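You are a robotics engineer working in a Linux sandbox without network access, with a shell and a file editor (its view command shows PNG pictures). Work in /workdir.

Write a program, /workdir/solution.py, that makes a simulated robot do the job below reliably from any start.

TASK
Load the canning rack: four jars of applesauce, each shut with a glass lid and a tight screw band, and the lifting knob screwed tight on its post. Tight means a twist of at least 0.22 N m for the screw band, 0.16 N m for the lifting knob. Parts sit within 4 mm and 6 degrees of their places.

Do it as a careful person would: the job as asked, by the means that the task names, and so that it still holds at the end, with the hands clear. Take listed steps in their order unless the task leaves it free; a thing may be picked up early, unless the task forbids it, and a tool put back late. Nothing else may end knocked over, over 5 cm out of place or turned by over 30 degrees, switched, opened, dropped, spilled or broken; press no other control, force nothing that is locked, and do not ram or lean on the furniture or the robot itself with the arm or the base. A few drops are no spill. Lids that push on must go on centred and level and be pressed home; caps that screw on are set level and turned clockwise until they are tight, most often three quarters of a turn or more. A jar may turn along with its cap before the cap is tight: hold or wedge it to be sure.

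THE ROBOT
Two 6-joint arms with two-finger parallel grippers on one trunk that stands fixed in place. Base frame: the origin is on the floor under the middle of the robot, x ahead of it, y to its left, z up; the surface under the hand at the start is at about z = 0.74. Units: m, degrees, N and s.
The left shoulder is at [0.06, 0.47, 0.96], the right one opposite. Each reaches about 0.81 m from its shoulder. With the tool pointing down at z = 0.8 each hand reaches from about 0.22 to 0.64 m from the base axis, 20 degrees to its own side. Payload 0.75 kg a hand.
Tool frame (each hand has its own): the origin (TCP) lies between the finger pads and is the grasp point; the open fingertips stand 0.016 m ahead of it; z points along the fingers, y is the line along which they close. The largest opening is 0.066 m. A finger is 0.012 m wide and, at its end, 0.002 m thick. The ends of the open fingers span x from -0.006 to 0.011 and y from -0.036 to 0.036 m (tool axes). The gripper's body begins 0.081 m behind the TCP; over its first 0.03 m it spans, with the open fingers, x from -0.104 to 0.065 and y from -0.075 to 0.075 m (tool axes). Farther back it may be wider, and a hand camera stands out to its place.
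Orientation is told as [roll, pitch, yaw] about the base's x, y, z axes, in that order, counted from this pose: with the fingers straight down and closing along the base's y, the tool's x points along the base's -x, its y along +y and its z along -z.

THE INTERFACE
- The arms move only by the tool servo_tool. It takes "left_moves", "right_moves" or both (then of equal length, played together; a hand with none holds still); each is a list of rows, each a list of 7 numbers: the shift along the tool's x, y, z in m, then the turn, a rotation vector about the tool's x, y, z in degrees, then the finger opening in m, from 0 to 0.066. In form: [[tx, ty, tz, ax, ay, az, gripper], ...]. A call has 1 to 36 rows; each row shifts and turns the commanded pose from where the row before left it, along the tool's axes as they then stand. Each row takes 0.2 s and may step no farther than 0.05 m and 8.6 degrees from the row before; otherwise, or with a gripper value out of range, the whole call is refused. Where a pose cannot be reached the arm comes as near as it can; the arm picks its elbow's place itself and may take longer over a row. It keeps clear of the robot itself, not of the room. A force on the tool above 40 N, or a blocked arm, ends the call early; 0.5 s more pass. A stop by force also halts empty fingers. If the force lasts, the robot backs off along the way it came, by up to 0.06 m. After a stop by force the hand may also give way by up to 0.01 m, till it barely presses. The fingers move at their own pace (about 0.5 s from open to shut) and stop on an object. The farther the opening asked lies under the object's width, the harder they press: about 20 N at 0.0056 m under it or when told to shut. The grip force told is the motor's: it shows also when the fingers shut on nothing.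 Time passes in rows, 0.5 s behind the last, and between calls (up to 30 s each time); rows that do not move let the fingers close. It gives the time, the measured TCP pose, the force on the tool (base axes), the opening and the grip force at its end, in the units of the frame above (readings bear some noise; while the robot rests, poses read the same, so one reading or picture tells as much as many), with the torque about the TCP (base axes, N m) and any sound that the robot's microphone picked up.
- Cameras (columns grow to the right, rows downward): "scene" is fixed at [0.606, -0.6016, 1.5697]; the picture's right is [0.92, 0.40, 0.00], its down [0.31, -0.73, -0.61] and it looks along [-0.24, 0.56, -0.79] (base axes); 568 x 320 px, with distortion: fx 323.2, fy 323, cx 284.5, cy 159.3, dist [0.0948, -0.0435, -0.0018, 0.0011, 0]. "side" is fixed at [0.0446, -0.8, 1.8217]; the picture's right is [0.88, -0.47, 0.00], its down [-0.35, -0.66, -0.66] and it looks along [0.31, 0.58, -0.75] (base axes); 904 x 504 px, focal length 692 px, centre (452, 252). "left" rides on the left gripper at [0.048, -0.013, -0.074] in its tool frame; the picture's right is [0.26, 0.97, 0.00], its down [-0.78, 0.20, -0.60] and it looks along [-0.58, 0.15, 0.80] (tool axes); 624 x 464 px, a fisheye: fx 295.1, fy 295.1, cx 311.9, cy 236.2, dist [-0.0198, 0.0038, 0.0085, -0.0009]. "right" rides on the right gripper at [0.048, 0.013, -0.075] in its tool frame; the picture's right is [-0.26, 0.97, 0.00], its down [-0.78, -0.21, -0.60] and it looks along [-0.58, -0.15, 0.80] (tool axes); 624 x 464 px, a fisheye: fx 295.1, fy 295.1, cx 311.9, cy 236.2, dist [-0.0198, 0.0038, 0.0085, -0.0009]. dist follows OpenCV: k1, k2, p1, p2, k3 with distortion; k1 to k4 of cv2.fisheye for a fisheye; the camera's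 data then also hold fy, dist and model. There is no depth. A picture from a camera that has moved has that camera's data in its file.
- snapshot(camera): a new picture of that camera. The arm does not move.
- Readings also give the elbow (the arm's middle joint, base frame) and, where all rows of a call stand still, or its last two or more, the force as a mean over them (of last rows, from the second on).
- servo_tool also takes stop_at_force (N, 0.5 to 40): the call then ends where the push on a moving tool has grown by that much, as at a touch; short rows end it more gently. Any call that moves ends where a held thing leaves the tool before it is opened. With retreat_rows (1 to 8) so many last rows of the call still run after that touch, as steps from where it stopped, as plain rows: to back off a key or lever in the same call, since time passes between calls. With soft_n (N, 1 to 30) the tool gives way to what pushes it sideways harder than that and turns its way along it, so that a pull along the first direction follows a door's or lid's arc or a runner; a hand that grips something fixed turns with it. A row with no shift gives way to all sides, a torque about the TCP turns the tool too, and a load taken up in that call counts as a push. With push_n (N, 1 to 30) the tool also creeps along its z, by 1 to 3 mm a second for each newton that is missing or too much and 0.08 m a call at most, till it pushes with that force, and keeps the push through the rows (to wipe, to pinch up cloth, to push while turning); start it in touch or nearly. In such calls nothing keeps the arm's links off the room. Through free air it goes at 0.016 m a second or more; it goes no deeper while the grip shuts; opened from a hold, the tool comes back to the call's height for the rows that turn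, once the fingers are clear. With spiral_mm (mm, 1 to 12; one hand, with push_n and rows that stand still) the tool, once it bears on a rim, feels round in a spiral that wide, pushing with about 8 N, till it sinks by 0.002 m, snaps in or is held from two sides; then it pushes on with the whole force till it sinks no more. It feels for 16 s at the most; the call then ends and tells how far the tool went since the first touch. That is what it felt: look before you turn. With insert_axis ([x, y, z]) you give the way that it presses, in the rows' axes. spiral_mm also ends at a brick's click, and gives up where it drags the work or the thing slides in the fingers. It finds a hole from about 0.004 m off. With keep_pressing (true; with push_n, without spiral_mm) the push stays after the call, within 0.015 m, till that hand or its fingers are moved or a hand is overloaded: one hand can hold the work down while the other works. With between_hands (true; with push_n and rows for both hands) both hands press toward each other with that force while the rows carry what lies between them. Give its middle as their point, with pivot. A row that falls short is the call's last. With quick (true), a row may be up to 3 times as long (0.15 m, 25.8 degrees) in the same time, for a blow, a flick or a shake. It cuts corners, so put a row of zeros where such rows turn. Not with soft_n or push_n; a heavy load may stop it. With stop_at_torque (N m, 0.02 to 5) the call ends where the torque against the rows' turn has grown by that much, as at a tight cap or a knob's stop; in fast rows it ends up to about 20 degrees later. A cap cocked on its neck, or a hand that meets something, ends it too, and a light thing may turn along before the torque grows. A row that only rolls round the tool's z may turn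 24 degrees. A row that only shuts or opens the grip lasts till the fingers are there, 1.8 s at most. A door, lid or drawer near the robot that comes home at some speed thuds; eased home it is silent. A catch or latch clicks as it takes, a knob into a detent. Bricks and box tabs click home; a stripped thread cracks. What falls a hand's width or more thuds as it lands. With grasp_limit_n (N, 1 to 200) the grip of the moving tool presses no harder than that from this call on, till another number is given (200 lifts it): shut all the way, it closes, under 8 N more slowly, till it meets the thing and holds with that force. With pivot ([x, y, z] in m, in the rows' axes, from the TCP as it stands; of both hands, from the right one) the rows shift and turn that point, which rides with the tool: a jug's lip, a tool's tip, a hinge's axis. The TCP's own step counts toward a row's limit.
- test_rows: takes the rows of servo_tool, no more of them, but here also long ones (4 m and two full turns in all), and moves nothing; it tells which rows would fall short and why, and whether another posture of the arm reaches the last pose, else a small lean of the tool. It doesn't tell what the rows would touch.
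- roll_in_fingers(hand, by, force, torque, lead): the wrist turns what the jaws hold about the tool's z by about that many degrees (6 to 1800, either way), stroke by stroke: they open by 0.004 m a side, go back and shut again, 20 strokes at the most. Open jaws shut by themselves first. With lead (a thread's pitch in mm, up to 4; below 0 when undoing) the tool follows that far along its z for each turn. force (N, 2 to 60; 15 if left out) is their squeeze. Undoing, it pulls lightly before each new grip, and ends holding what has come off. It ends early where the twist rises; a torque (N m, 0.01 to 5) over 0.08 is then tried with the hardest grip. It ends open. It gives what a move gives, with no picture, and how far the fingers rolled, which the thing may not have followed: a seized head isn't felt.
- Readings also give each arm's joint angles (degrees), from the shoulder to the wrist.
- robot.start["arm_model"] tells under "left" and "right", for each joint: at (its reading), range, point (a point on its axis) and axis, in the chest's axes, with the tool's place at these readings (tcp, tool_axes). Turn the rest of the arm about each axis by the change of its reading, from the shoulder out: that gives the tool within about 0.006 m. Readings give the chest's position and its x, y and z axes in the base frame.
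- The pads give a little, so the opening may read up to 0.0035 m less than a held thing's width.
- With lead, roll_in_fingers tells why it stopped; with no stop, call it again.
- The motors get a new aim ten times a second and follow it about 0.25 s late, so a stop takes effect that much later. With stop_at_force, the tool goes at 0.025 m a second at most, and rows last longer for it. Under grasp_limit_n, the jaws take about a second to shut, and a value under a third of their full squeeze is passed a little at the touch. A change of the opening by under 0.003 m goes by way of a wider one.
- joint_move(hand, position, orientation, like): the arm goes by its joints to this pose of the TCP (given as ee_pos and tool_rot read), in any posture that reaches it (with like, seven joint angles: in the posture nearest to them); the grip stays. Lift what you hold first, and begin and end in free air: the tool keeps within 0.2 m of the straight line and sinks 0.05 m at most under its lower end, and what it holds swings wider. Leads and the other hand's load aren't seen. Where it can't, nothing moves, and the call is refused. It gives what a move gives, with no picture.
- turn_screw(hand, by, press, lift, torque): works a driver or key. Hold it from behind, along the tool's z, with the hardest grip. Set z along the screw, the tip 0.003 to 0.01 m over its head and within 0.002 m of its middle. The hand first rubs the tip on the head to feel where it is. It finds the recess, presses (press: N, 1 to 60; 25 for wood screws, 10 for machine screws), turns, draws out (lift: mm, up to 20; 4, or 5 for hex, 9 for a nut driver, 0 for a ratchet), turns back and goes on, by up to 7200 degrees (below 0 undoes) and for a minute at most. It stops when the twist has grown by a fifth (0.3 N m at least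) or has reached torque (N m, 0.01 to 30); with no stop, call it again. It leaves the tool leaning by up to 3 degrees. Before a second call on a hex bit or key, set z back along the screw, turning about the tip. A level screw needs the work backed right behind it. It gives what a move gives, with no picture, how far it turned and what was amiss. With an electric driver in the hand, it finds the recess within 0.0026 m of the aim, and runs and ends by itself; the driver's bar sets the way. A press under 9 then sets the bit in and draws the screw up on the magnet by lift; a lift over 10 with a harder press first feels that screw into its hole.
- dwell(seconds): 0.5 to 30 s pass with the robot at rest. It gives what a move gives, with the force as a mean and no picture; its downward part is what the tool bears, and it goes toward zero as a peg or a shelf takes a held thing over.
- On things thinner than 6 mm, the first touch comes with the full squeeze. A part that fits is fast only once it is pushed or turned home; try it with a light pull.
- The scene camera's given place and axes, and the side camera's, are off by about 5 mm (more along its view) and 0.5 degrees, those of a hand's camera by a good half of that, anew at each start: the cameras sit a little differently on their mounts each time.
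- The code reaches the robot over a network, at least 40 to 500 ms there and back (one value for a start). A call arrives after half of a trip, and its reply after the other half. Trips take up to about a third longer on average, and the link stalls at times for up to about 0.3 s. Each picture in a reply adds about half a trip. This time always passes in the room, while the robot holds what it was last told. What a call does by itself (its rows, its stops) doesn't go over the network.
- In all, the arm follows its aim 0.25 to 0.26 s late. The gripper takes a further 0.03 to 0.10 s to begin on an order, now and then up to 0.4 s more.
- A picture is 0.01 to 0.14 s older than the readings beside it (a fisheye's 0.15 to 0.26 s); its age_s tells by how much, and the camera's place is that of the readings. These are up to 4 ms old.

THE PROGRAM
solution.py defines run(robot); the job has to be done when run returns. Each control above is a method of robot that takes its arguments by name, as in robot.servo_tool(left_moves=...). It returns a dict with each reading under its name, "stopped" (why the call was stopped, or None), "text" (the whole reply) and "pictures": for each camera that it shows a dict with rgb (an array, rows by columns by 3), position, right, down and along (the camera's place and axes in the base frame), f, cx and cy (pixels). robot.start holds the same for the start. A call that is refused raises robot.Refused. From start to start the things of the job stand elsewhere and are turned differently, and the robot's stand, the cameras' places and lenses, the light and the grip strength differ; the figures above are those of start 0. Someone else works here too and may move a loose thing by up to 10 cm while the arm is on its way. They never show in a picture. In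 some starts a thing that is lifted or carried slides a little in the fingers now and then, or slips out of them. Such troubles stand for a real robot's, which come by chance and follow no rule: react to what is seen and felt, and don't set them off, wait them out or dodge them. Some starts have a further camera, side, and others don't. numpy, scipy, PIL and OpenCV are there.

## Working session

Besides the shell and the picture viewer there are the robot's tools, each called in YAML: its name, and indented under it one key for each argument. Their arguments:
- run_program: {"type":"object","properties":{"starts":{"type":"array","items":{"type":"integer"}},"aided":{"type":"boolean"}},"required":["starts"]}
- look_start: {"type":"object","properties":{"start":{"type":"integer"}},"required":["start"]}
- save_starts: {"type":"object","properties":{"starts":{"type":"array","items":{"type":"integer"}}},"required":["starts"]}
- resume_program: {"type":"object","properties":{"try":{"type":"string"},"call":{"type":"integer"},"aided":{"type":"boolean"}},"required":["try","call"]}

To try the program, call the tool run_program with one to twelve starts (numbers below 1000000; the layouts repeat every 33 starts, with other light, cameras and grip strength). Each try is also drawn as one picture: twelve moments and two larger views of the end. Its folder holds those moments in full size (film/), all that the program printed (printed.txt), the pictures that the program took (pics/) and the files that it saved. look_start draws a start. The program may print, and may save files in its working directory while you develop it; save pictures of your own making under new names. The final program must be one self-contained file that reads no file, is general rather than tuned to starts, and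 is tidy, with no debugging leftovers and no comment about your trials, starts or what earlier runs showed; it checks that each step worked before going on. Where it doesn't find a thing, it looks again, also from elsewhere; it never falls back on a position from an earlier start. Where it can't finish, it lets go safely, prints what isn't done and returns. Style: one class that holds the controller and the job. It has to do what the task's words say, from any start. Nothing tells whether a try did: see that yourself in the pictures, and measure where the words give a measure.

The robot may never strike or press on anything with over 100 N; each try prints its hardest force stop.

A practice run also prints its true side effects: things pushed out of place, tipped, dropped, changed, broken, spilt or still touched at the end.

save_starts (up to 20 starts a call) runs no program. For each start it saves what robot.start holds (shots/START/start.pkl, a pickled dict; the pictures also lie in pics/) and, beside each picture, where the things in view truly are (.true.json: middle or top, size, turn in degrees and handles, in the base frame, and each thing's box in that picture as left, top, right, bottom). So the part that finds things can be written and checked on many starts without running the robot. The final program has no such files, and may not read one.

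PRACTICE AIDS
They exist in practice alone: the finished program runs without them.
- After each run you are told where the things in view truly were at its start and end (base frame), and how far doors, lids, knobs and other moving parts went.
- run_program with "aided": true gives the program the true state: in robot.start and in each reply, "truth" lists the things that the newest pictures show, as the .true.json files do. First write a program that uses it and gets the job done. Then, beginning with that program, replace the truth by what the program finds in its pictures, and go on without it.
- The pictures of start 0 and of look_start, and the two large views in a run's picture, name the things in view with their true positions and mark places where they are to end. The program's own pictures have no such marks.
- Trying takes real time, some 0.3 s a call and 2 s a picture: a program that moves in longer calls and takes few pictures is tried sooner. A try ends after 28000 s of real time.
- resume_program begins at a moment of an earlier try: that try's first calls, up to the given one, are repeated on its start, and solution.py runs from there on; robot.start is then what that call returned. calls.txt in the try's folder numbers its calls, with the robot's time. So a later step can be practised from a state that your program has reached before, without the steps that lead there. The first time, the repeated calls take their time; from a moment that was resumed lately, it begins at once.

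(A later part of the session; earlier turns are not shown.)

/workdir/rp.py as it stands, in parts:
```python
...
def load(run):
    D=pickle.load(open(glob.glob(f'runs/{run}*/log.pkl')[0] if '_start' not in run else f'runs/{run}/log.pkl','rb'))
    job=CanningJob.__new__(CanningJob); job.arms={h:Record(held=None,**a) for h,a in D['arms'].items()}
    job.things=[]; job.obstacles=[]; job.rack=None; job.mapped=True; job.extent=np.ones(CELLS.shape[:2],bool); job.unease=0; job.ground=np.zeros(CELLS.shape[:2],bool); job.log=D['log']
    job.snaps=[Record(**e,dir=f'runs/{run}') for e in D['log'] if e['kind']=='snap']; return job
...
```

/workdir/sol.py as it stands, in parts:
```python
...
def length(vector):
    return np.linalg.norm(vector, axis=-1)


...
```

run_program:
  starts: [109,129,131,114,120,103,100,127,113,152,125,107]
  aided: true

```text
start 109: the program ran to its end; ended at 1948 s after 823 calls; force stops 1, the hardest at 40 N; side effects: none; picture: runs/031_start109/film.png
truly, at the start (base frame, m): canning rack middle [0.541, 0.099, 0.798], turned -86.0 degrees; preserving jar middle [0.376, 0.29, 0.774], turned -169.0 degrees; glass lid middle [0.34, 0.005, 0.746], turned -136.0 degrees; preserving jar middle [0.387, 0.399, 0.774], turned 142.0 degrees; glass lid middle [0.335, -0.265, 0.746], turned -97.0 degrees; preserving jar middle [0.637, 0.33, 0.774], turned -179.0 degrees; glass lid middle [0.367, 0.095, 0.746], turned -128.0 degrees; preserving jar middle [0.536, 0.263, 0.774], turned -85.0 degrees; glass lid middle [0.625, -0.067, 0.754], turned 90.0 degrees; screw band middle [0.362, -0.185, 0.75], turned 80.0 degrees; screw band middle [0.452, -0.192, 0.75], turned -41.0 degrees; screw band middle [0.547, -0.203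, 0.75], turned 102.0 degrees; screw band middle [0.636, -0.239, 0.75], turned 169.0 degrees; lifting knob middle [0.343, 0.186, 0.757], turned 21.0 degrees; lid board middle [0.508, -0.067, 0.744], turned 90.0 degrees; gear head middle [0.448, -0.285, 0.766], turned -90.0 degrees
truly, at the end (base frame, m): canning rack middle [0.601, 0.081, 0.798], turned -86.0 degrees; preserving jar middle [0.651, 0.038, 0.779], turned 141.0 degrees; glass lid middle [0.645, 0.133, 0.814], turned -114.0 degrees; preserving jar middle [0.559, 0.031, 0.779], turned 141.0 degrees; glass lid middle [0.651, 0.038, 0.814], turned -140.0 degrees; preserving jar middle [0.334, -0.009, 0.774], turned 128.0 degrees; glass lid middle [0.558, 0.031, 0.814], turned -91.0 degrees; preserving jar middle [0.645, 0.132, 0.779], turned -141.0 degrees; glass lid middle [0.339, -0.013, 0.82], turned 104.0 degrees; screw band middle [0.645, 0.132, 0.813], turned -10.0 degrees; screw band middle [0.651, 0.038, 0.813], turned -165.0 degrees; screw band middle [0.559, 0.031, 0.813], turned -140.0 degrees; screw band middle [0.636, -0.239, 0.75], turned 169.0 degrees; lifting knob middle [0.343, 0.186, 0.757], turned 21.0 degrees; drive rod middle [0.373, -0.575, 0.787], turned 90.0 degrees; mashing paddle middle [0.405, -0.368, 0.757], turned 110.0 degrees
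Not done: 1 jars are not shut and loaded; the knob is not tight (no jar is in sight)
END ['1 jars are not shut and loaded', 'the knob is not tight'] calls 823 troubles 7

start 129: the program ran to its end; ended at 1927 s after 831 calls; force stops 0; side effects: none; picture: runs/031_start129/film.png
truly, at the start (base frame, m): canning rack middle [0.469, -0.047, 0.798], turned -91.0 degrees; preserving jar middle [0.422, 0.118, 0.774], turned 97.0 degrees; glass lid middle [0.35, -0.223, 0.754], turned 87.0 degrees; preserving jar middle [0.307, 0.147, 0.774], turned -145.0 degrees; glass lid middle [0.415, -0.209, 0.754], turned 89.0 degrees; preserving jar middle [0.595, 0.131, 0.774], turned -140.0 degrees; glass lid middle [0.493, -0.21, 0.754], turned 89.0 degrees; preserving jar middle [0.445, 0.215, 0.774], turned -113.0 degrees; glass lid middle [0.598, -0.211, 0.754], turned 90.0 degrees; screw band middle [0.319, -0.338, 0.75], turned -16.0 degrees; screw band middle [0.408, -0.326, 0.75], turned 104.0 degrees; screw band middle [0.49, -0.32, 0.75], turned 85.0 degrees; screw band middle [0.721, -0.243, 0.75], turned -166.0 degrees; lifting knob middle [0.281, -0.122, 0.757], turned -40.0 degrees; lid board middle [0.454, -0.21, 0.744], turned 89.0 degrees; gear head middle [0.398, -0.435, 0.766], turned -90.0 degrees
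truly, at the end (base frame, m): canning rack middle [0.448, -0.067, 0.798], turned -91.0 degrees; preserving jar middle [0.401, -0.02, 0.779], turned 93.0 degrees; glass lid middle [0.401, -0.019, 0.814], turned 111.0 degrees; preserving jar middle [0.496, -0.02, 0.779], turned -170.0 degrees; glass lid middle [0.496, -0.115, 0.814], turned 150.0 degrees; preserving jar middle [0.401, -0.113, 0.779], turned -160.0 degrees; glass lid middle [0.496, -0.019, 0.814], turned 113.0 degrees; preserving jar middle [0.495, -0.115, 0.779], turned -109.0 degrees; glass lid middle [0.401, -0.113, 0.814], turned 137.0 degrees; screw band middle [0.496, -0.02, 0.813], turned -82.0 degrees; screw band middle [0.401, -0.02, 0.813], turned 29.0 degrees; screw band middle [0.401, -0.113, 0.813], turned 105.0 degrees; screw band middle [0.495, -0.115, 0.813], turned -157.0 degrees; lifting knob middle [0.448, -0.067, 0.862], turned -51.0 degrees; gear head middle [0.398, -0.435, 0.766], turned -90.0 degrees; mashing paddle middle [0.356, -0.518, 0.757], turned 110.0 degrees
END [] calls 831 troubles 3

start 131: the program ran to its end; ended at 2225 s after 978 calls; force stops 0; side effects: none; picture: runs/031_start131/film.png
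truly, at the start (base frame, m): canning rack middle [0.584, 0.002, 0.798], turned -87.0 degrees; preserving jar middle [0.509, 0.198, 0.774], turned 101.0 degrees; glass lid middle [0.389, -0.166, 0.751], turned 48.0 degrees; preserving jar middle [0.426, 0.259, 0.774], turned 97.0 degrees; glass lid middle [0.559, -0.159, 0.754], turned 130.0 degrees; preserving jar middle [0.661, 0.173, 0.774], turned -120.0 degrees; glass lid middle [0.49, -0.279, 0.746], turned 95.0 degrees; preserving jar middle [0.586, 0.277, 0.774], turned 7.0 degrees; glass lid middle [0.67, -0.158, 0.754], turned 91.0 degrees; screw band middle [0.41, -0.354, 0.75], turned -31.0 degrees; screw band middle [0.391, -0.012, 0.75], turned 46.0 degrees; screw band middle [0.761, -0.296, 0.75], turned 30.0 degrees; screw band middle [0.658, -0.29, 0.75], turned 46.0 degrees; lifting knob middle [0.406, 0.069, 0.757], turned 178.0 degrees; gear head middle [0.498, -0.385, 0.766], turned -90.0 degrees; lid board middle [0.553, -0.16, 0.744], turned 91.0 degrees
truly, at the end (base frame, m): canning rack middle [0.484, 0.106, 0.798], turned -94.0 degrees; preserving jar middle [0.535, 0.149, 0.779], turned 65.0 degrees; glass lid middle [0.434, 0.062, 0.814], turned 39.0 degrees; preserving jar middle [0.529, 0.057, 0.779], turned 31.0 degrees; glass lid middle [0.53, 0.056, 0.814], turned 90.0 degrees; preserving jar middle [0.434, 0.063, 0.779], turned -177.0 degrees; glass lid middle [0.535, 0.149, 0.814], turned 101.0 degrees; preserving jar middle [0.44, 0.157, 0.779], turned -5.0 degrees; glass lid middle [0.44, 0.158, 0.814], turned 146.0 degrees; screw band middle [0.535, 0.149, 0.813], turned -99.0 degrees; screw band middle [0.529, 0.057, 0.813], turned -115.0 degrees; screw band middle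 [0.44, 0.157, 0.813], turned -39.0 degrees; screw band middle [0.434, 0.063, 0.813], turned -3.0 degrees; lifting knob middle [0.484, 0.106, 0.862], turned -103.0 degrees; mashing paddle middle [0.455, -0.468, 0.757], turned 110.0 degrees; gear head middle [0.498, -0.385, 0.766], turned -90.0 degrees
END [] calls 978 troubles 3

start 114: the program ran to its end; ended at 1837 s after 737 calls; force stops 0; side effects: none; picture: runs/031_start114/film.png
truly, at the start (base frame, m): canning rack middle [0.516, 0.09, 0.798], turned -91.0 degrees; preserving jar middle [0.529, 0.283, 0.774], turned 104.0 degrees; glass lid middle [0.352, 0.02, 0.746], turned 152.0 degrees; preserving jar middle [0.355, 0.317, 0.774], turned 68.0 degrees; glass lid middle [0.659, -0.084, 0.753], turned 72.0 degrees; preserving jar middle [0.341, 0.209, 0.774], turned -131.0 degrees; glass lid middle [0.538, -0.12, 0.752], turned -38.0 degrees; preserving jar middle [0.642, 0.303, 0.774], turned -143.0 degrees; glass lid middle [0.704, -0.17, 0.746], turned -154.0 degrees; screw band middle [0.334, -0.26, 0.75], turned 80.0 degrees; screw band middle [0.427, -0.156, 0.75], turned -91.0 degrees; screw band middle [0.569, -0.203, 0.75], turned -1.0 degrees; screw band middle [0.729, -0.274, 0.75], turned 154.0 degrees; lifting knob middle [0.357, 0.108, 0.757], turned 154.0 degrees; gear head middle [0.448, -0.285, 0.766], turned -90.0 degrees; lid board middle [0.504, -0.075, 0.744], turned 90.0 degrees
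truly, at the end (base frame, m): canning rack middle [0.487, 0.117, 0.798], turned -92.0 degrees; preserving jar middle [0.439, 0.071, 0.779], turned 132.0 degrees; glass lid middle [0.533, 0.07, 0.814], turned 168.0 degrees; preserving jar middle [0.537, 0.162, 0.779], turned 42.0 degrees; glass lid middle [0.444, 0.166, 0.814], turned 45.0 degrees; preserving jar middle [0.533, 0.069, 0.779], turned -102.0 degrees; glass lid middle [0.537, 0.162, 0.814], turned -52.0 degrees; preserving jar middle [0.444, 0.166, 0.779], turned -170.0 degrees; glass lid middle [0.439, 0.072, 0.814], turned -94.0 degrees; screw band middle [0.533, 0.069, 0.813], turned 11.0 degrees; screw band middle [0.537, 0.162, 0.813], turned -116.0 degrees; screw band middle [0.439, 0.071, 0.813], turned 58.0 degrees; screw band middle [0.444, 0.166, 0.813], turned 91.0 degrees; lifting knob middle [0.487, 0.117, 0.862], turned 130.0 degrees; drive rod middle [0.373, -0.575, 0.787], turned 90.0 degrees; mashing paddle middle [0.405, -0.368, 0.757], turned 110.0 degrees
END [] calls 737 troubles 0

start 120: the program ran to its end; ended at 1823 s after 760 calls; force stops 0; side effects: none; picture: runs/031_start120/film.png
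truly, at the start (base frame, m): canning rack middle [0.559, 0.005, 0.798], turned -90.0 degrees; preserving jar middle [0.462, 0.19, 0.774], turned 114.0 degrees; glass lid middle [0.404, -0.157, 0.754], turned 89.0 degrees; preserving jar middle [0.349, 0.136, 0.774], turned 97.0 degrees; glass lid middle [0.553, -0.17, 0.754], turned 176.0 degrees; preserving jar middle [0.623, 0.192, 0.774], turned -124.0 degrees; glass lid middle [0.306, -0.131, 0.746], turned 55.0 degrees; preserving jar middle [0.62, 0.28, 0.774], turned -164.0 degrees; glass lid middle [0.755, -0.298, 0.746], turned -166.0 degrees; screw band middle [0.362, -0.26, 0.75], turned 74.0 degrees; screw band middle [0.298, 0.052, 0.75], turned -171.0 degrees; screw band middle [0.361, -0.377, 0.75], turned 92.0 degrees; screw band middle [0.661, -0.305, 0.75], turned -64.0 degrees; lifting knob middle [0.439, 0.27, 0.757], turned -176.0 degrees; gear head middle [0.448, -0.385, 0.766], turned -90.0 degrees; motor unit middle [0.558, -0.38, 0.8], turned -90.0 degrees
truly, at the end (base frame, m): canning rack middle [0.4, -0.027, 0.798], turned -95.0 degrees; preserving jar middle [0.451, 0.016, 0.779], turned 108.0 degrees; glass lid middle [0.442, -0.078, 0.814], turned 77.0 degrees; preserving jar middle [0.443, -0.078, 0.779], turned 59.0 degrees; glass lid middle [0.349, -0.069, 0.814], turned -176.0 degrees; preserving jar middle [0.349, -0.07, 0.779], turned -148.0 degrees; glass lid middle [0.45, 0.016, 0.814], turned 98.0 degrees; preserving jar middle [0.357, 0.023, 0.779], turned 75.0 degrees; glass lid middle [0.356, 0.024, 0.814], turned 143.0 degrees; screw band middle [0.443, -0.078, 0.813], turned -29.0 degrees; screw band middle [0.349, -0.07, 0.813], turned 81.0 degrees; screw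 band middle [0.451, 0.016, 0.813], turned 45.0 degrees; screw band middle [0.357, 0.023, 0.813], turned -164.0 degrees; lifting knob middle [0.4, -0.027, 0.862], turned -130.0 degrees; mashing paddle middle [0.405, -0.468, 0.757], turned 110.0 degrees; gear head middle [0.448, -0.385, 0.766], turned -90.0 degrees
END [] calls 760 troubles 1

start 103: the program ran to its end; ended at 1846 s after 717 calls; force stops 0; side effects: none; picture: runs/031_start103/film.png
truly, at the start (base frame, m): canning rack middle [0.571, -0.089, 0.798], turned -101.0 degrees; preserving jar middle [0.451, 0.08, 0.774], turned -88.0 degrees; glass lid middle [0.399, -0.013, 0.746], turned 72.0 degrees; preserving jar middle [0.405, 0.16, 0.774], turned 177.0 degrees; glass lid middle [0.531, -0.356, 0.746], turned -148.0 degrees; preserving jar middle [0.654, 0.092, 0.774], turned -89.0 degrees; glass lid middle [0.298, -0.211, 0.746], turned 5.0 degrees; preserving jar middle [0.565, 0.127, 0.774], turned 36.0 degrees; glass lid middle [0.379, -0.284, 0.754], turned 60.0 degrees; screw band middle [0.337, -0.417, 0.75], turned 76.0 degrees; screw band middle [0.426, -0.379, 0.75], turned 6.0 degrees; screw band middle [0.739, -0.426, 0.75], turned -164.0 degrees; screw band middle [0.723, -0.312, 0.75], turned 172.0 degrees; lifting knob middle [0.407, -0.134, 0.757], turned -124.0 degrees; gear head middle [0.448, -0.485, 0.766], turned -90.0 degrees; lid board middle [0.508, -0.267, 0.744], turned 90.0 degrees
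truly, at the end (base frame, m): canning rack middle [0.499, -0.129, 0.798], turned -105.0 degrees; preserving jar middle [0.557, -0.095, 0.779], turned -141.0 degrees; glass lid middle [0.534, -0.186, 0.814], turned 76.0 degrees; preserving jar middle [0.466, -0.072, 0.779], turned 108.0 degrees; glass lid middle [0.443, -0.16, 0.814], turned -168.0 degrees; preserving jar middle [0.442, -0.161, 0.779], turned -158.0 degrees; glass lid middle [0.467, -0.072, 0.814], turned -24.0 degrees; preserving jar middle [0.534, -0.186, 0.779], turned 1.0 degrees; glass lid middle [0.557, -0.094, 0.814], turned 51.0 degrees; screw band middle [0.557, -0.095, 0.813], turned 167.0 degrees; screw band middle [0.466, -0.072, 0.813], turned -64.0 degrees; screw band middle [0.534, -0.186, 0.813], turned 108.0 degrees; screw band middle [0.442, -0.161, 0.813], turned 87.0 degrees; lifting knob middle [0.499, -0.129, 0.862], turned -143.0 degrees; gear head middle [0.448, -0.485, 0.766], turned -90.0 degrees; mashing paddle middle [0.405, -0.568, 0.757], turned 110.0 degrees
END [] calls 717 troubles 0

start 100: the program ran to its end; ended at 1764 s after 751 calls; force stops 0; side effects: none; picture: runs/031_start100/film.png
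truly, at the start (base frame, m): canning rack middle [0.534, -0.001, 0.798], turned -90.0 degrees; preserving jar middle [0.525, 0.194, 0.774], turned 85.0 degrees; glass lid middle [0.355, -0.405, 0.746], turned -174.0 degrees; preserving jar middle [0.368, -0.01, 0.774], turned 177.0 degrees; glass lid middle [0.333, -0.218, 0.754], turned -96.0 degrees; preserving jar middle [0.437, 0.19, 0.774], turned -146.0 degrees; glass lid middle [0.501, -0.212, 0.754], turned 82.0 degrees; preserving jar middle [0.681, 0.195, 0.774], turned -171.0 degrees; glass lid middle [0.568, -0.212, 0.754], turned -111.0 degrees; screw band middle [0.345, -0.315, 0.75], turned 112.0 degrees; screw band middle [0.45, -0.357, 0.75], turned 31.0 degrees; screw band middle [0.668, -0.357, 0.75], turned 165.0 degrees; screw band middle [0.562, -0.323, 0.75], turned 160.0 degrees; lifting knob middle [0.349, 0.069, 0.757], turned 164.0 degrees; lid board middle [0.463, -0.207, 0.744], turned 82.0 degrees; gear head middle [0.448, -0.435, 0.766], turned -90.0 degrees
truly, at the end (base frame, m): canning rack middle [0.459, 0.076, 0.798], turned -96.0 degrees; preserving jar middle [0.418, 0.126, 0.779], turned 66.0 degrees; glass lid middle [0.502, 0.024, 0.814], turned -116.0 degrees; preserving jar middle [0.51, 0.117, 0.779], turned 159.0 degrees; glass lid middle [0.418, 0.126, 0.814], turned -63.0 degrees; preserving jar middle [0.502, 0.024, 0.779], turned -177.0 degrees; glass lid middle [0.511, 0.117, 0.814], turned 76.0 degrees; preserving jar middle [0.407, 0.035, 0.779], turned 143.0 degrees; glass lid middle [0.408, 0.034, 0.814], turned -79.0 degrees; screw band middle [0.51, 0.117, 0.813], turned -161.0 degrees; screw band middle [0.418, 0.126, 0.813], turned 33.0 degrees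; screw band middle [0.407, 0.035, 0.813], turned -166.0 degrees; screw band middle [0.502, 0.024, 0.813], turned 86.0 degrees; lifting knob middle [0.459, 0.076, 0.862], turned 135.0 degrees; gear head middle [0.448, -0.435, 0.766], turned -90.0 degrees; mashing paddle middle [0.405, -0.518, 0.757], turned 110.0 degrees
END [] calls 751 troubles 0

start 127: the program ran to its end; ended at 2091 s after 813 calls; force stops 0; side effects: can band on the floor; picture: runs/031_start127/film.png
truly, at the start (base frame, m): canning rack middle [0.49, 0.013, 0.798], turned -86.0 degrees; preserving jar middle [0.332, 0.089, 0.774], turned 91.0 degrees; glass lid middle [0.314, -0.093, 0.746], turned -70.0 degrees; preserving jar middle [0.317, 0.188, 0.774], turned 12.0 degrees; glass lid middle [0.409, -0.172, 0.754], turned 11.0 degrees; preserving jar middle [0.58, 0.238, 0.774], turned -89.0 degrees; glass lid middle [0.497, -0.167, 0.754], turned 90.0 degrees; preserving jar middle [0.429, 0.186, 0.774], turned -95.0 degrees; glass lid middle [0.57, -0.199, 0.754], turned 36.0 degrees; screw band middle [0.304, -0.324, 0.75], turned -67.0 degrees; screw band middle [0.411, -0.291, 0.75], turned -108.0 degrees; screw band middle [0.527, -0.285, 0.75], turned 98.0 degrees; screw band middle [0.651, -0.332, 0.75], turned 66.0 degrees; lifting knob middle [0.287, 0.001, 0.757], turned -52.0 degrees; motor unit middle [0.508, -0.38, 0.8], turned -90.0 degrees; gear head middle [0.398, -0.385, 0.766], turned -90.0 degrees
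truly, at the end (base frame, m): canning rack middle [0.49, 0.013, 0.798], turned -86.0 degrees; preserving jar middle [0.54, -0.03, 0.779], turned 100.0 degrees; glass lid middle [0.535, 0.063, 0.814], turned -77.0 degrees; preserving jar middle [0.534, 0.062, 0.779], turned 39.0 degrees; glass lid middle [0.448, -0.036, 0.814], turned 30.0 degrees; preserving jar middle [0.292, -0.07, 0.774], turned -180.0 degrees; glass lid middle [0.54, -0.03, 0.814], turned 128.0 degrees; preserving jar middle [0.447, -0.036, 0.779], turned -108.0 degrees; glass lid middle [0.292, -0.07, 0.809], turned -13.0 degrees; screw band middle [0.534, 0.062, 0.813], turned -52.0 degrees; screw band middle [0.54, -0.03, 0.813], turned -95.0 degrees; screw band middle [0.504, -1.656, 0.01], turned -27.0 degrees; screw band middle [0.447, -0.036, 0.813], turned 82.0 degrees; lifting knob middle [0.287, 0.001, 0.757], turned -52.0 degrees; mashing paddle middle [0.355, -0.468, 0.757], turned 110.0 degrees; gear head middle [0.398, -0.385, 0.766], turned -90.0 degrees
Not done: 1 jars are not shut and loaded; the knob is not tight (no band is in sight)
END ['1 jars are not shut and loaded', 'the knob is not tight'] calls 813 troubles 7

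start 113: the program ran to its end; ended at 1892 s after 800 calls; force stops 0; side effects: none; picture: runs/031_start113/film.png
truly, at the start (base frame, m): canning rack middle [0.54, 0.05, 0.798], turned -95.0 degrees; preserving jar middle [0.375, 0.243, 0.774], turned 81.0 degrees; glass lid middle [0.383, -0.118, 0.754], turned -73.0 degrees; preserving jar middle [0.414, 0.335, 0.774], turned 177.0 degrees; glass lid middle [0.494, -0.125, 0.754], turned 93.0 degrees; preserving jar middle [0.645, 0.218, 0.774], turned -108.0 degrees; glass lid middle [0.339, 0.052, 0.746], turned 158.0 degrees; preserving jar middle [0.544, 0.258, 0.774], turned -83.0 degrees; glass lid middle [0.383, -0.213, 0.746], turned 20.0 degrees; screw band middle [0.346, -0.298, 0.75], turned -98.0 degrees; screw band middle [0.455, -0.217, 0.75], turned 90.0 degrees; screw band middle [0.539, -0.241, 0.75], turned 86.0 degrees; screw band middle [0.7, -0.248, 0.75], turned 155.0 degrees; lifting knob middle [0.652, 0.3, 0.757], turned -49.0 degrees; gear head middle [0.448, -0.335, 0.766], turned -90.0 degrees; motor unit middle [0.558, -0.33, 0.8], turned -90.0 degrees
truly, at the end (base frame, m): canning rack middle [0.48, 0.107, 0.798], turned -98.0 degrees; preserving jar middle [0.52, 0.054, 0.779], turned 11.0 degrees; glass lid middle [0.426, 0.066, 0.814], turned -54.0 degrees; preserving jar middle [0.426, 0.067, 0.779], turned -173.0 degrees; glass lid middle [0.521, 0.054, 0.814], turned 86.0 degrees; preserving jar middle [0.441, 0.16, 0.779], turned -116.0 degrees; glass lid middle [0.441, 0.16, 0.814], turned -167.0 degrees; preserving jar middle [0.534, 0.146, 0.779], turned -105.0 degrees; glass lid middle [0.534, 0.145, 0.814], turned 25.0 degrees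; screw band middle [0.534, 0.146, 0.813], turned -170.0 degrees; screw band middle [0.52, 0.054, 0.813], turned 1.0 degrees; screw band middle [0.426, 0.067, 0.813], turned 30.0 degrees; screw band middle [0.441, 0.16, 0.813], turned 122.0 degrees; lifting knob middle [0.48, 0.107, 0.862], turned -81.0 degrees; mashing paddle middle [0.405, -0.418, 0.757], turned 110.0 degrees; drive rod middle [0.373, -0.625, 0.787], turned 90.0 degrees
END [] calls 800 troubles 1

start 152: the program ran to its end; ended at 1795 s after 773 calls; force stops 0; side effects: none; picture: runs/031_start152/film.png
truly, at the start (base frame, m): canning rack middle [0.471, 0.059, 0.798], turned -90.0 degrees; preserving jar middle [0.432, 0.304, 0.774], turned 76.0 degrees; glass lid middle [0.271, -0.057, 0.746], turned -152.0 degrees; preserving jar middle [0.323, 0.301, 0.774], turned 5.0 degrees; glass lid middle [0.426, -0.14, 0.754], turned -175.0 degrees; preserving jar middle [0.516, 0.255, 0.774], turned -178.0 degrees; glass lid middle [0.497, -0.117, 0.754], turned 90.0 degrees; preserving jar middle [0.578, 0.334, 0.774], turned -180.0 degrees; glass lid middle [0.32, 0.093, 0.746], turned 7.0 degrees; screw band middle [0.285, -0.214, 0.75], turned -120.0 degrees; screw band middle [0.399, -0.224, 0.75], turned 102.0 degrees; screw band middle [0.493, -0.233, 0.75], turned 147.0 degrees; screw band middle [0.716, -0.246, 0.75], turned -56.0 degrees; lifting knob middle [0.419, 0.207, 0.757], turned 148.0 degrees; lid board middle [0.458, -0.117, 0.744], turned 90.0 degrees; gear head middle [0.398, -0.335, 0.766], turned -90.0 degrees
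truly, at the end (base frame, m): canning rack middle [0.463, 0.084, 0.798], turned -96.0 degrees; preserving jar middle [0.412, 0.043, 0.779], turned 12.0 degrees; glass lid middle [0.507, 0.034, 0.814], turned 173.0 degrees; preserving jar middle [0.506, 0.034, 0.779], turned -55.0 degrees; glass lid middle [0.515, 0.126, 0.814], turned -171.0 degrees; preserving jar middle [0.515, 0.126, 0.779], turned 143.0 degrees; glass lid middle [0.413, 0.043, 0.814], turned 82.0 degrees; preserving jar middle [0.421, 0.136, 0.779], turned 165.0 degrees; glass lid middle [0.421, 0.137, 0.814], turned 13.0 degrees; screw band middle [0.506, 0.034, 0.813], turned 137.0 degrees; screw band middle [0.515, 0.126, 0.813], turned 5.0 degrees; screw band middle [0.412, 0.043, 0.813], turned 21.0 degrees; screw band middle [0.421, 0.136, 0.813], turned -91.0 degrees; lifting knob middle [0.463, 0.084, 0.862], turned 152.0 degrees; mashing paddle middle [0.355, -0.418, 0.757], turned 110.0 degrees; gear head middle [0.398, -0.335, 0.766], turned -90.0 degrees
END [] calls 773 troubles 0

start 125: the program ran to its end; ended at 1747 s after 754 calls; force stops 0; side effects: none; picture: runs/031_start125/film.png
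truly, at the start (base frame, m): canning rack middle [0.535, 0.006, 0.798], turned -90.0 degrees; preserving jar middle [0.492, 0.298, 0.774], turned -150.0 degrees; glass lid middle [0.363, 0.082, 0.746], turned 112.0 degrees; preserving jar middle [0.405, 0.213, 0.774], turned 177.0 degrees; glass lid middle [0.702, -0.334, 0.746], turned 1.0 degrees; preserving jar middle [0.564, 0.168, 0.774], turned -142.0 degrees; glass lid middle [0.616, -0.169, 0.754], turned 140.0 degrees; preserving jar middle [0.599, 0.267, 0.774], turned -25.0 degrees; glass lid middle [0.351, -0.187, 0.754], turned -130.0 degrees; screw band middle [0.338, -0.272, 0.75], turned -6.0 degrees; screw band middle [0.438, -0.268, 0.75], turned 91.0 degrees; screw band middle [0.606, -0.283, 0.75], turned 140.0 degrees; screw band middle [0.359, -0.361, 0.75], turned -63.0 degrees; lifting knob middle [0.394, -0.079, 0.757], turned 168.0 degrees; lid board middle [0.499, -0.162, 0.744], turned 93.0 degrees; gear head middle [0.448, -0.385, 0.766], turned -90.0 degrees
truly, at the end (base frame, m): canning rack middle [0.456, 0.082, 0.798], turned -95.0 degrees; preserving jar middle [0.405, 0.038, 0.779], turned 163.0 degrees; glass lid middle [0.506, 0.126, 0.814], turned 92.0 degrees; preserving jar middle [0.498, 0.032, 0.779], turned 123.0 degrees; glass lid middle [0.413, 0.133, 0.814], turned 54.0 degrees; preserving jar middle [0.506, 0.125, 0.779], turned 168.0 degrees; glass lid middle [0.405, 0.039, 0.814], turned 162.0 degrees; preserving jar middle [0.412, 0.132, 0.779], turned -38.0 degrees; glass lid middle [0.498, 0.033, 0.814], turned -161.0 degrees; screw band middle [0.506, 0.125, 0.813], turned -119.0 degrees; screw band middle [0.405, 0.038, 0.813], turned -31.0 degrees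; screw band middle [0.412, 0.132, 0.813], turned 99.0 degrees; screw band middle [0.498, 0.032, 0.813], turned -91.0 degrees; lifting knob middle [0.456, 0.082, 0.862], turned -113.0 degrees; mashing paddle middle [0.405, -0.468, 0.757], turned 110.0 degrees; gear head middle [0.448, -0.385, 0.766], turned -90.0 degrees
END [] calls 754 troubles 0

start 107: the program ran to its end; ended at 1700 s after 707 calls; force stops 0; side effects: none; picture: runs/031_start107/film.png
truly, at the start (base frame, m): canning rack middle [0.479, 0.051, 0.798], turned -86.0 degrees; preserving jar middle [0.298, 0.071, 0.774], turned -61.0 degrees; glass lid middle [0.413, -0.16, 0.752], turned -16.0 degrees; preserving jar middle [0.319, 0.278, 0.774], turned -16.0 degrees; glass lid middle [0.32, -0.024, 0.746], turned -83.0 degrees; preserving jar middle [0.519, 0.249, 0.774], turned -160.0 degrees; glass lid middle [0.327, -0.157, 0.753], turned -80.0 degrees; preserving jar middle [0.405, 0.299, 0.774], turned -111.0 degrees; glass lid middle [0.531, -0.107, 0.754], turned -100.0 degrees; screw band middle [0.284, -0.245, 0.75], turned -135.0 degrees; screw band middle [0.38, -0.243, 0.75], turned 89.0 degrees; screw band middle [0.457, -0.259, 0.75], turned -177.0 degrees; screw band middle [0.65, -0.292, 0.75], turned -164.0 degrees; lifting knob middle [0.427, 0.215, 0.757], turned 24.0 degrees; lid board middle [0.458, -0.117, 0.744], turned 90.0 degrees; gear head middle [0.398, -0.335, 0.766], turned -90.0 degrees
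truly, at the end (base frame, m): canning rack middle [0.459, 0.078, 0.798], turned -92.0 degrees; preserving jar middle [0.503, 0.028, 0.779], turned -52.0 degrees; glass lid middle [0.503, 0.029, 0.814], turned 11.0 degrees; preserving jar middle [0.411, 0.032, 0.779], turned 140.0 degrees; glass lid middle [0.411, 0.032, 0.814], turned 76.0 degrees; preserving jar middle [0.413, 0.126, 0.779], turned -173.0 degrees; glass lid middle [0.508, 0.122, 0.814], turned -94.0 degrees; preserving jar middle [0.507, 0.122, 0.779], turned -154.0 degrees; glass lid middle [0.413, 0.127, 0.814], turned -50.0 degrees; screw band middle [0.503, 0.028, 0.813], turned 134.0 degrees; screw band middle [0.411, 0.032, 0.813], turned 92.0 degrees; screw band middle [0.413, 0.126, 0.813], turned 86.0 degrees; screw band middle [0.507, 0.122, 0.813], turned 129.0 degrees; lifting knob middle [0.459, 0.078, 0.862], turned -22.0 degrees; mashing paddle middle [0.355, -0.418, 0.757], turned 110.0 degrees; gear head middle [0.398, -0.335, 0.766], turned -90.0 degrees
END [] calls 707 troubles 0
```

```bash
cd /workdir; ls -l --time-style=full-iso runs/031*/log.pkl | cut -c40-; for r in runs/031_*; do echo == $r; grep "TROUBLE\|lose\|REFUSED\|STOP.*force\|TEXT\|search\|set_down" $r/ev.txt | cut -c1-150; done
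```

```text
2-22 14:41:37.465544319 +0000 runs/031_start100/log.pkl
2-22 14:42:14.309542665 +0000 runs/031_start103/log.pkl
2-22 14:39:44.493549393 +0000 runs/031_start107/log.pkl
2-22 14:42:47.833541159 +0000 runs/031_start109/log.pkl
2-22 14:43:26.153539438 +0000 runs/031_start113/log.pkl
2-22 14:43:01.329540553 +0000 runs/031_start114/log.pkl
2-22 14:42:16.193542580 +0000 runs/031_start120/log.pkl
2-22 14:41:05.197545768 +0000 runs/031_start125/log.pkl
2-22 14:44:57.949535316 +0000 runs/031_start127/log.pkl
2-22 14:43:51.865538284 +0000 runs/031_start129/log.pkl
2-22 14:50:26.665520554 +0000 runs/031_start131/log.pkl
2-22 14:39:55.121548915 +0000 runs/031_start152/log.pkl
== runs/031_start100
  41   110   lose band[ 0.343 -0.316  0.74 ]
  77   183   lose lid[0.314 0.061 0.744]
== runs/031_start103
== runs/031_start107
== runs/031_start109
 152   378  TROUBLE the rack is not where it was
 205   503   STOP stopped in row 30 (left hand): the force on the tool passed its limit at 40 N (the readings are from after the
 205   503  TROUBLE stopped in row 30 (left hand): the force on the tool passed its limit at 40 N (the readings are from after the stop); the commande
 206   504   set_down left
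 575  1372   lose lid[ 0.629 -0.068  0.746]
 575  1372  TROUBLE the lid is not where it was
 613  1450   lose knob[ 0.659 -0.308  0.74 ]
 671  1588   lose lidded[ 0.34  -0.024  0.74 ]
 671  1588  TROUBLE the lidded is not where it was
 709  1664   lose lid[0.312 0.073 0.744]
 709  1664  search .
 723  1716  TROUBLE no jar is in sight
 761  1791  search .
 769  1821  TROUBLE no jar is in sight
 807  1895  search .
 817  1935  TROUBLE no jar is in sight
== runs/031_start113
  72   184   lose lid[ 0.381 -0.212  0.742]
  74   187   lose lid[ 0.381 -0.212  0.742]
  74   187  TROUBLE the lid is not where it was
 112   262   lose jar[0.413 0.336 0.74 ]
== runs/031_start114
== runs/031_start120
 459  1096   lose jar[0.623 0.28  0.74 ]
 459  1096   lose jar[0.623 0.28  0.74 ]
 459  1096  TROUBLE the jar is not where it was
== runs/031_start125
== runs/031_start127
 328   862   lose lid[0.459 0.277 0.745]
 503  1314   lose jar[ 0.289 -0.079  0.74 ]
 503  1314   lose jar[ 0.289 -0.079  0.74 ]
 503  1314  TROUBLE the jar is not where it was
 504  1316   set_down right
 626  1618  TROUBLE the right hand has missed the shut
 633  1630  TROUBLE the banded has turned out to be a lidded one
 637  1638  search .
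 649  1671  TROUBLE no band is in sight
 687  1756  search .
 701  1802  TROUBLE no band is in sight
 739  1884  search .
 755  1940  TROUBLE no band is in sight
 793  2022  search .
 807  2078  TROUBLE no band is in sight
== runs/031_start129
 371   871  TROUBLE something stands in the way beside the band
 384   895   lose band[ 0.488 -0.321  0.74 ]
 384   895   lose band[ 0.488 -0.321  0.74 ]
 384   895  TROUBLE the band is not where it was
 444  1027   lose lid[0.252 0.083 0.745]
 570  1327  TROUBLE stopped in row 9 (right hand): the held thing left the tool; the commanded pose is now the measured one
== runs/031_start131
 172   412  TROUBLE stopped in row 10 (left hand): the held thing left the tool; the commanded pose is now the measured one
 624  1428   TEXT right hand out of reach, approached as far as the arm can: row 7 (row 7: joint 2 at its end (1 is at the shoulder); short by 0.003 m
 624  1428  TROUBLE a pose is out of reach
 832  1903  TROUBLE the knob has slipped in the fingers
 833  1905   set_down left
== runs/031_start152
  65   162   lose lidded[ 0.433 -0.179  0.74 ]
```

```bash
cd /workdir; awk '$1>=485 && $1<=640' runs/031_start127/ev.txt | cut -c1-165
```

```text
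 493  1290   gauged lid[ 0.571 -0.199  0.748] lean0.0 err[ 1.3 -0.4  0.5] tilt0
 493  1290  carry_out PLAN right lid[ 0.571 -0.199  0.748]->jar [ 0.289 -0.079  0.803] t5 y10/0 c1.0
 498  1304   settle r [-0.6  0.4  1. ]
 500  1308   down r [-1.2 -0.8 -1.9] F [-4.8, -3.0, -0.6]
 501  1309   grip r 0.047 18.4
 503  1314   lose jar[ 0.289 -0.079  0.74 ]
 503  1314   inhand lid True [ 4.3 -0.7 17.7] lean1.0 err[ 0.4 -0.6 -1.8] tilt1
 503  1314   lose jar[ 0.289 -0.079  0.74 ]
 503  1314  TROUBLE the jar is not where it was
 503  1314  recover
 504  1316   set_down right
 506  1319    inhand lid True [ 4.4 -0.5 17.5] lean0.6 err[ 0.  -0.4 -1.3] tilt0
 522  1356  survey
 556  1432   errors ('left', array([-1.6, -0.6,  0.4,  5.6, -0.5,  4.2, -1.5, -3.8, -2.4, -0. , -0.1])) ('right', array([-0.9, -1. ,  0.2,  2.6, -1.2, -4.2, -5.8, -0
 556  1432   obstacles 364 rack [0.4911 0.0129 0.74  ]
 556  1432   knob[ 0.289 -0.003  0.74 ]#27 band[ 0.529 -0.287  0.74 ]#20 shut[ 0.54  -0.026  0.745]#12 shut[0.534 0.065 0.745]#15 shut[ 0.446 -0.037  0.745]#14 jar[ 
 556  1432  carry_out PLAN right lid[ 0.362 -0.057  0.744]->jar [ 0.29  -0.078  0.803] t0 y-10/0 c0.1
 565  1466   gauged lid[ 0.364 -0.059  0.74 ] lean0.0 err[ 1.5 -0.6  0.5] tilt0
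 565  1466  carry_out PLAN right lid[ 0.364 -0.059  0.74 ]->jar [ 0.29  -0.078  0.803] t0 y-20/0 c0.4
 570  1480   settle r [ 0.6  0.2 -0. ]
 572  1484   down r [-0.1 -1.5  0.5] F [0.4, 1.5, -1.0]
 573  1486   grip r 0.047 18.2
 575  1490   inhand lid True [ 3.7 -0.6 21.4] lean1.3 err[ 0.5 -0.3 -2.1] tilt0
 575  1490   seen jar[ 0.29  -0.078  0.74 ] err[ 2.  -0.3  0.1] tilt0
 582  1511   settle r [-0.1 -0.4  0.3]
 583  1514   lower r [0.  0.3 0.9] F [-2.0, -3.3, -1.4]
 587  1520   seen lidded[ 0.288 -0.079  0.74 ] err[-0.1 -1.5 -0.1] tilt0
 587  1520  carry_out PLAN right band[ 0.529 -0.287  0.74 ]->lidded [ 0.288 -0.079  0.802] t0 y10/0 c4.3
 590  1527   seen band[ 0.527 -0.286  0.741] err[ 0.5 -0.7  1. ] tilt0
 592  1534   settle r [-0.1  0.2  0. ]
 594  1538   down r [1.  0.3 0.1] F [-1.2, -0.7, -0.9]
 595  1540   grip r 0.0556 28.3
 597  1546   inhand band True [ 4.9 -0.9 19.3] lean2.0 err[ 0.   0.6 -2.4] tilt0
 597  1546   seen lidded[ 0.289 -0.077  0.74 ] err[ 1.3  0.8 -0.2] tilt0
 599  1552   settle r [-0.  -0.7 -0.1]
 601  1558   lower r [2.  2.  0.6] F [3.6, 2.3, 1.8]
 607  1569   seen banded[ 0.293 -0.072  0.741] err[3.8 5.3 0.5] tilt0
 607  1569  screw_band banded[ 0.293 -0.072  0.741]
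 612  1580   seen banded[ 0.293 -0.072  0.741] err[3.6 4.8 0.7] tilt0
 615  1591   settle r [-0.1 -0.1  0.2]
 620  1603   down r [0.  0.3 1.1] F [-0.6, -0.9, -0.7]
 621  1605   grip r 0.0549 28.0
 622  1609   roll r 320 q6 159 T -0.01 z0.8207 F [2.4, 1.4, 0.0] 0.0549 False
 625  1616   down r [0.2 0.4 0.5] F [0.5, -0.8, -0.1]
 626  1618   grip r 0.0467 27.7
 626  1618  TROUBLE the right hand has missed the shut
 626  1618  recover
 630  1626   roll r 160 q6 0 T -0.03 z0.8552 F [-1.5, -2.8, -0.9] 0.0659 False
 630  1626  screw_band banded[ 0.293 -0.072  0.741]
 633  1630  TROUBLE the banded has turned out to be a lidded one
 633  1630  recover
 637  1638  search .
```

```bash
cd /workdir; awk '$1>=186 && $1<=232' runs/031_start109/ev.txt | cut -c1-165; echo ...;  awk '$1>=565 && $1<=712' runs/031_start109/ev.txt | cut -c1-220
```

```text
 190   450   errors ('left', array([ 1.8, -1. ,  0.5, -5.4, -0.7,  2.2, -3.1,  3.1, -0.5, -0.1, -0.2])) ('right', array([-0.4, -0.9,  0.7,  1. , -2.3,  2.4, -8. , -0
 190   450   obstacles 402 rack [0.6017 0.0813 0.74  ]
 190   450   lid[0.339 0.004 0.743]#17 lid[0.366 0.095 0.743]#14 lid[ 0.625 -0.068  0.746]#22 band[ 0.547 -0.204  0.74 ]#16 band[ 0.637 -0.24   0.74 ]#6 band[ 0.362 
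 190   450  carry_out PLAN left shut[ 0.324 -0.125  0.74 ]->rack [0.652 0.038 0.745] t50 y-20/0 c-103.2
 194   473   rack [0.6026 0.0816 0.74  ] 3.8 err[1.6 0.6 0.5] tilt0
 197   479   seen shut[ 0.324 -0.122  0.74 ] err[-0.7  2.   0. ] tilt0
 201   490   settle l [-0.4 -0.2  0.6]
 203   494   down l [ 0.7 -2.9  2.3] F [3.2, -4.1, -0.4]
 204   496   grip l 0.0554 20.2
 205   503   STOP stopped in row 30 (left hand): the force on the tool passed its limit at 40 N (the readings are from after the
 205   503  TROUBLE stopped in row 30 (left hand): the force on the tool passed its limit at 40 N (the readings are from after the stop); the commanded pose is now t
 205   503  recover
 206   504   set_down left
 208   509    inhand shut True [63.9  0.3 52.9] lean3.4 err[ 0.4 -1.  -1.2] tilt0
 223   541  carry_out PLAN left shut[0.463 0.012 0.74 ]->rack [0.652 0.038 0.745] t50 y40/0 c-102.3
 225   546   rack [0.6025 0.0815 0.74  ] 3.8 err[1.5 0.5 0.5] tilt0
 228   553   seen shut[0.462 0.014 0.74 ] err[-1.   0.9  0. ] tilt0
 230   559   settle l [ 0.  -0.9 -1.6]
 232   563   down l [-0.8 -0.8 -0.9] F [0.1, -2.2, -0.5]
...
 575  1372   lose lid[ 0.629 -0.068  0.746]
 575  1372  TROUBLE the lid is not where it was
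 575  1372  recover
 579  1379   roll r 22 q6 0 T -0.01 z0.8682 F [-5.3, -2.9, -0.2] 0.0661 False
 579  1379  survey
 613  1450   lose knob[ 0.659 -0.308  0.74 ]
 613  1450   errors ('left', array([ 1.8, -1. ,  0.5, -5.4, -0.7,  2.2, -3.1,  3.1, -0.5, -0.1, -0.2])) ('right', array([-0.4, -0.9,  0.7,  1. , -2.3,  2.4, -8. , -0.9, -0.1, -0.2, -0.1]))
 613  1450   obstacles 334 rack [0.6021 0.0814 0.74  ]
 613  1450   band[ 0.637 -0.24   0.74 ]#10 knob[0.343 0.188 0.74 ]#11 shut[0.648 0.041 0.745]#13 shut[0.644 0.133 0.745]#7 shut[0.557 0.032 0.745]#13 jar[ 0.335 -0.031  0.74 ]#8 lid[ 0.629 -0.066  0.744]#11
 613  1450  carry_out PLAN right lid[ 0.629 -0.066  0.744]->jar [ 0.335 -0.031  0.802] t40 y10/-30 c8.2
 628  1494   gauged lid[ 0.624 -0.069  0.748] lean0.0 err[-2.3 -1.8  0.5] tilt0
 628  1494  carry_out PLAN right lid[ 0.624 -0.069  0.748]->jar [ 0.335 -0.031  0.802] t40 y10/-30 c7.3
 631  1501   settle r [ 0.4 -0.   1.5]
 633  1504   settle r [0.  0.2 1.4]
 635  1508   down r [ 0.3 -0.9 -0.7] F [3.6, 1.7, -0.3]
 636  1509   grip r 0.0467 20.2
 638  1514   inhand lid True [11.5 -0.4 19.7] lean1.2 err[ 0.7 -0.3  0.3] tilt0
 640  1518   inhand lid True [11.3 -0.7 20. ] lean18.4 err[ 0.4 -0.2 -0.2] tilt18
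 640  1518   seen jar[ 0.337 -0.026  0.74 ] err[ 2.3  2.4 -4. ] tilt11
 647  1538   settle r [-0.6 -0.4  1.7]
 648  1541   lower r [1.2 3.6 8.5] F [-2.6, -0.4, 12.7]
 651  1545   inhand lid True [ 9.5 -1.2 19.6] lean6.8 err[ 0.8 -0.7  0.1] tilt7
 653  1549   inhand lid True [ 9.7 -1.1 19.5] lean12.0 err[ 0.4 -0.5 -0.5] tilt12
 653  1549   seen jar[ 0.34  -0.024  0.74 ] err[ 2.8  1.8 -4. ] tilt10
 660  1568   settle r [ 0.1 -1.2  1.5]
 661  1571   lower r [  1.9  -5.1 -10.7] F [1.1, 1.5, 5.6]
 671  1588   lose lidded[ 0.34  -0.024  0.74 ]
 671  1588  TROUBLE the lidded is not where it was
 671  1588  recover
 675  1595  survey
 709  1664   lose lid[0.312 0.073 0.744]
 709  1664   errors ('left', array([ 1.8, -1. ,  0.5, -5.4, -0.7,  2.2, -3.1,  3.1, -0.5, -0.1, -0.2])) ('right', array([-0.4, -0.9,  0.7,  1. , -2.3,  2.4, -8. , -0.9, -0.1, -0.2, -0.1]))
 709  1664   obstacles 363 rack [0.602  0.0812 0.74  ]
 709  1664   band[ 0.637 -0.24   0.74 ]#13 knob[0.343 0.188 0.74 ]#18 shut[0.648 0.04  0.745]#19 shut[0.644 0.133 0.745]#11 shut[0.557 0.031 0.745]#20
 709  1664  search .
```

```bash
cd /workdir; python rp.py 031_start127:503,597,603,605,607,610,612,633; python - <<'EOF'
from rp import *
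j=load('031_start127')
for e in j.snaps:
    if 590<e.n<640 or e.n==503: print(e.n,[(t['name'][:5],t['centre'],t['tilt']) for t in e.truth if length(np.array(t['centre'][:2])-[.29,-.075])<.05])
for e in j.log:
    if 598<=e['n']<=604 and e['kind']!='snap': r=e['r']; print(e['n'],r['right_ee_pos'],r['right_contact_force'],r['right_grip_width'])
EOF
```

```text
503 [('prese', [0.288, -0.078, 0.774], 0), ('glass', [0.304, -0.049, 0.882], 1)]
593 [('prese', [0.288, -0.078, 0.774], 0), ('glass', [0.289, -0.078, 0.809], 0)]
597 [('prese', [0.288, -0.078, 0.774], 0), ('glass', [0.289, -0.078, 0.809], 0), ('screw', [0.306, -0.048, 0.891], 0)]
605 [('prese', [0.289, -0.077, 0.774], 0), ('glass', [0.289, -0.076, 0.809], 0), ('screw', [0.291, -0.073, 0.815], 23)]
607 [('prese', [0.289, -0.077, 0.774], 0), ('glass', [0.289, -0.076, 0.809], 0), ('screw', [0.291, -0.073, 0.815], 23)]
610 [('prese', [0.289, -0.077, 0.774], 0), ('glass', [0.289, -0.076, 0.809], 0), ('screw', [0.291, -0.073, 0.815], 23)]
612 [('prese', [0.289, -0.077, 0.774], 0), ('glass', [0.289, -0.076, 0.809], 0), ('screw', [0.291, -0.073, 0.815], 23)]
616 [('prese', [0.289, -0.077, 0.774], 0), ('glass', [0.289, -0.076, 0.809], 0), ('screw', [0.291, -0.073, 0.815], 23)]
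633 [('prese', [0.292, -0.07, 0.774], 0), ('glass', [0.292, -0.07, 0.809], 0)]
639 [('prese', [0.292, -0.07, 0.774], 0), ('glass', [0.292, -0.07, 0.809], 0)]
598 [0.2956, -0.0766, 0.8474] [-0.4, -0.7, -1.5] 0.0556
599 [0.2954, -0.0779, 0.836] [-3.4, -4.5, -0.9] 0.0556
600 [0.297, -0.0756, 0.8198] [1.2, 1.8, 1.9] 0.0558
601 [0.2971, -0.0752, 0.8187] [3.6, 2.3, 1.8] 0.0558
602 [0.2971, -0.0752, 0.8187] [-0.6, 0.5, 0.6] 0.0661
603 [0.2982, -0.0727, 0.8533] [3.0, 5.3, -0.2] 0.0661
604 [0.3072, -0.0624, 0.8863] [4.3, 6.2, 0.5] 0.0661
```

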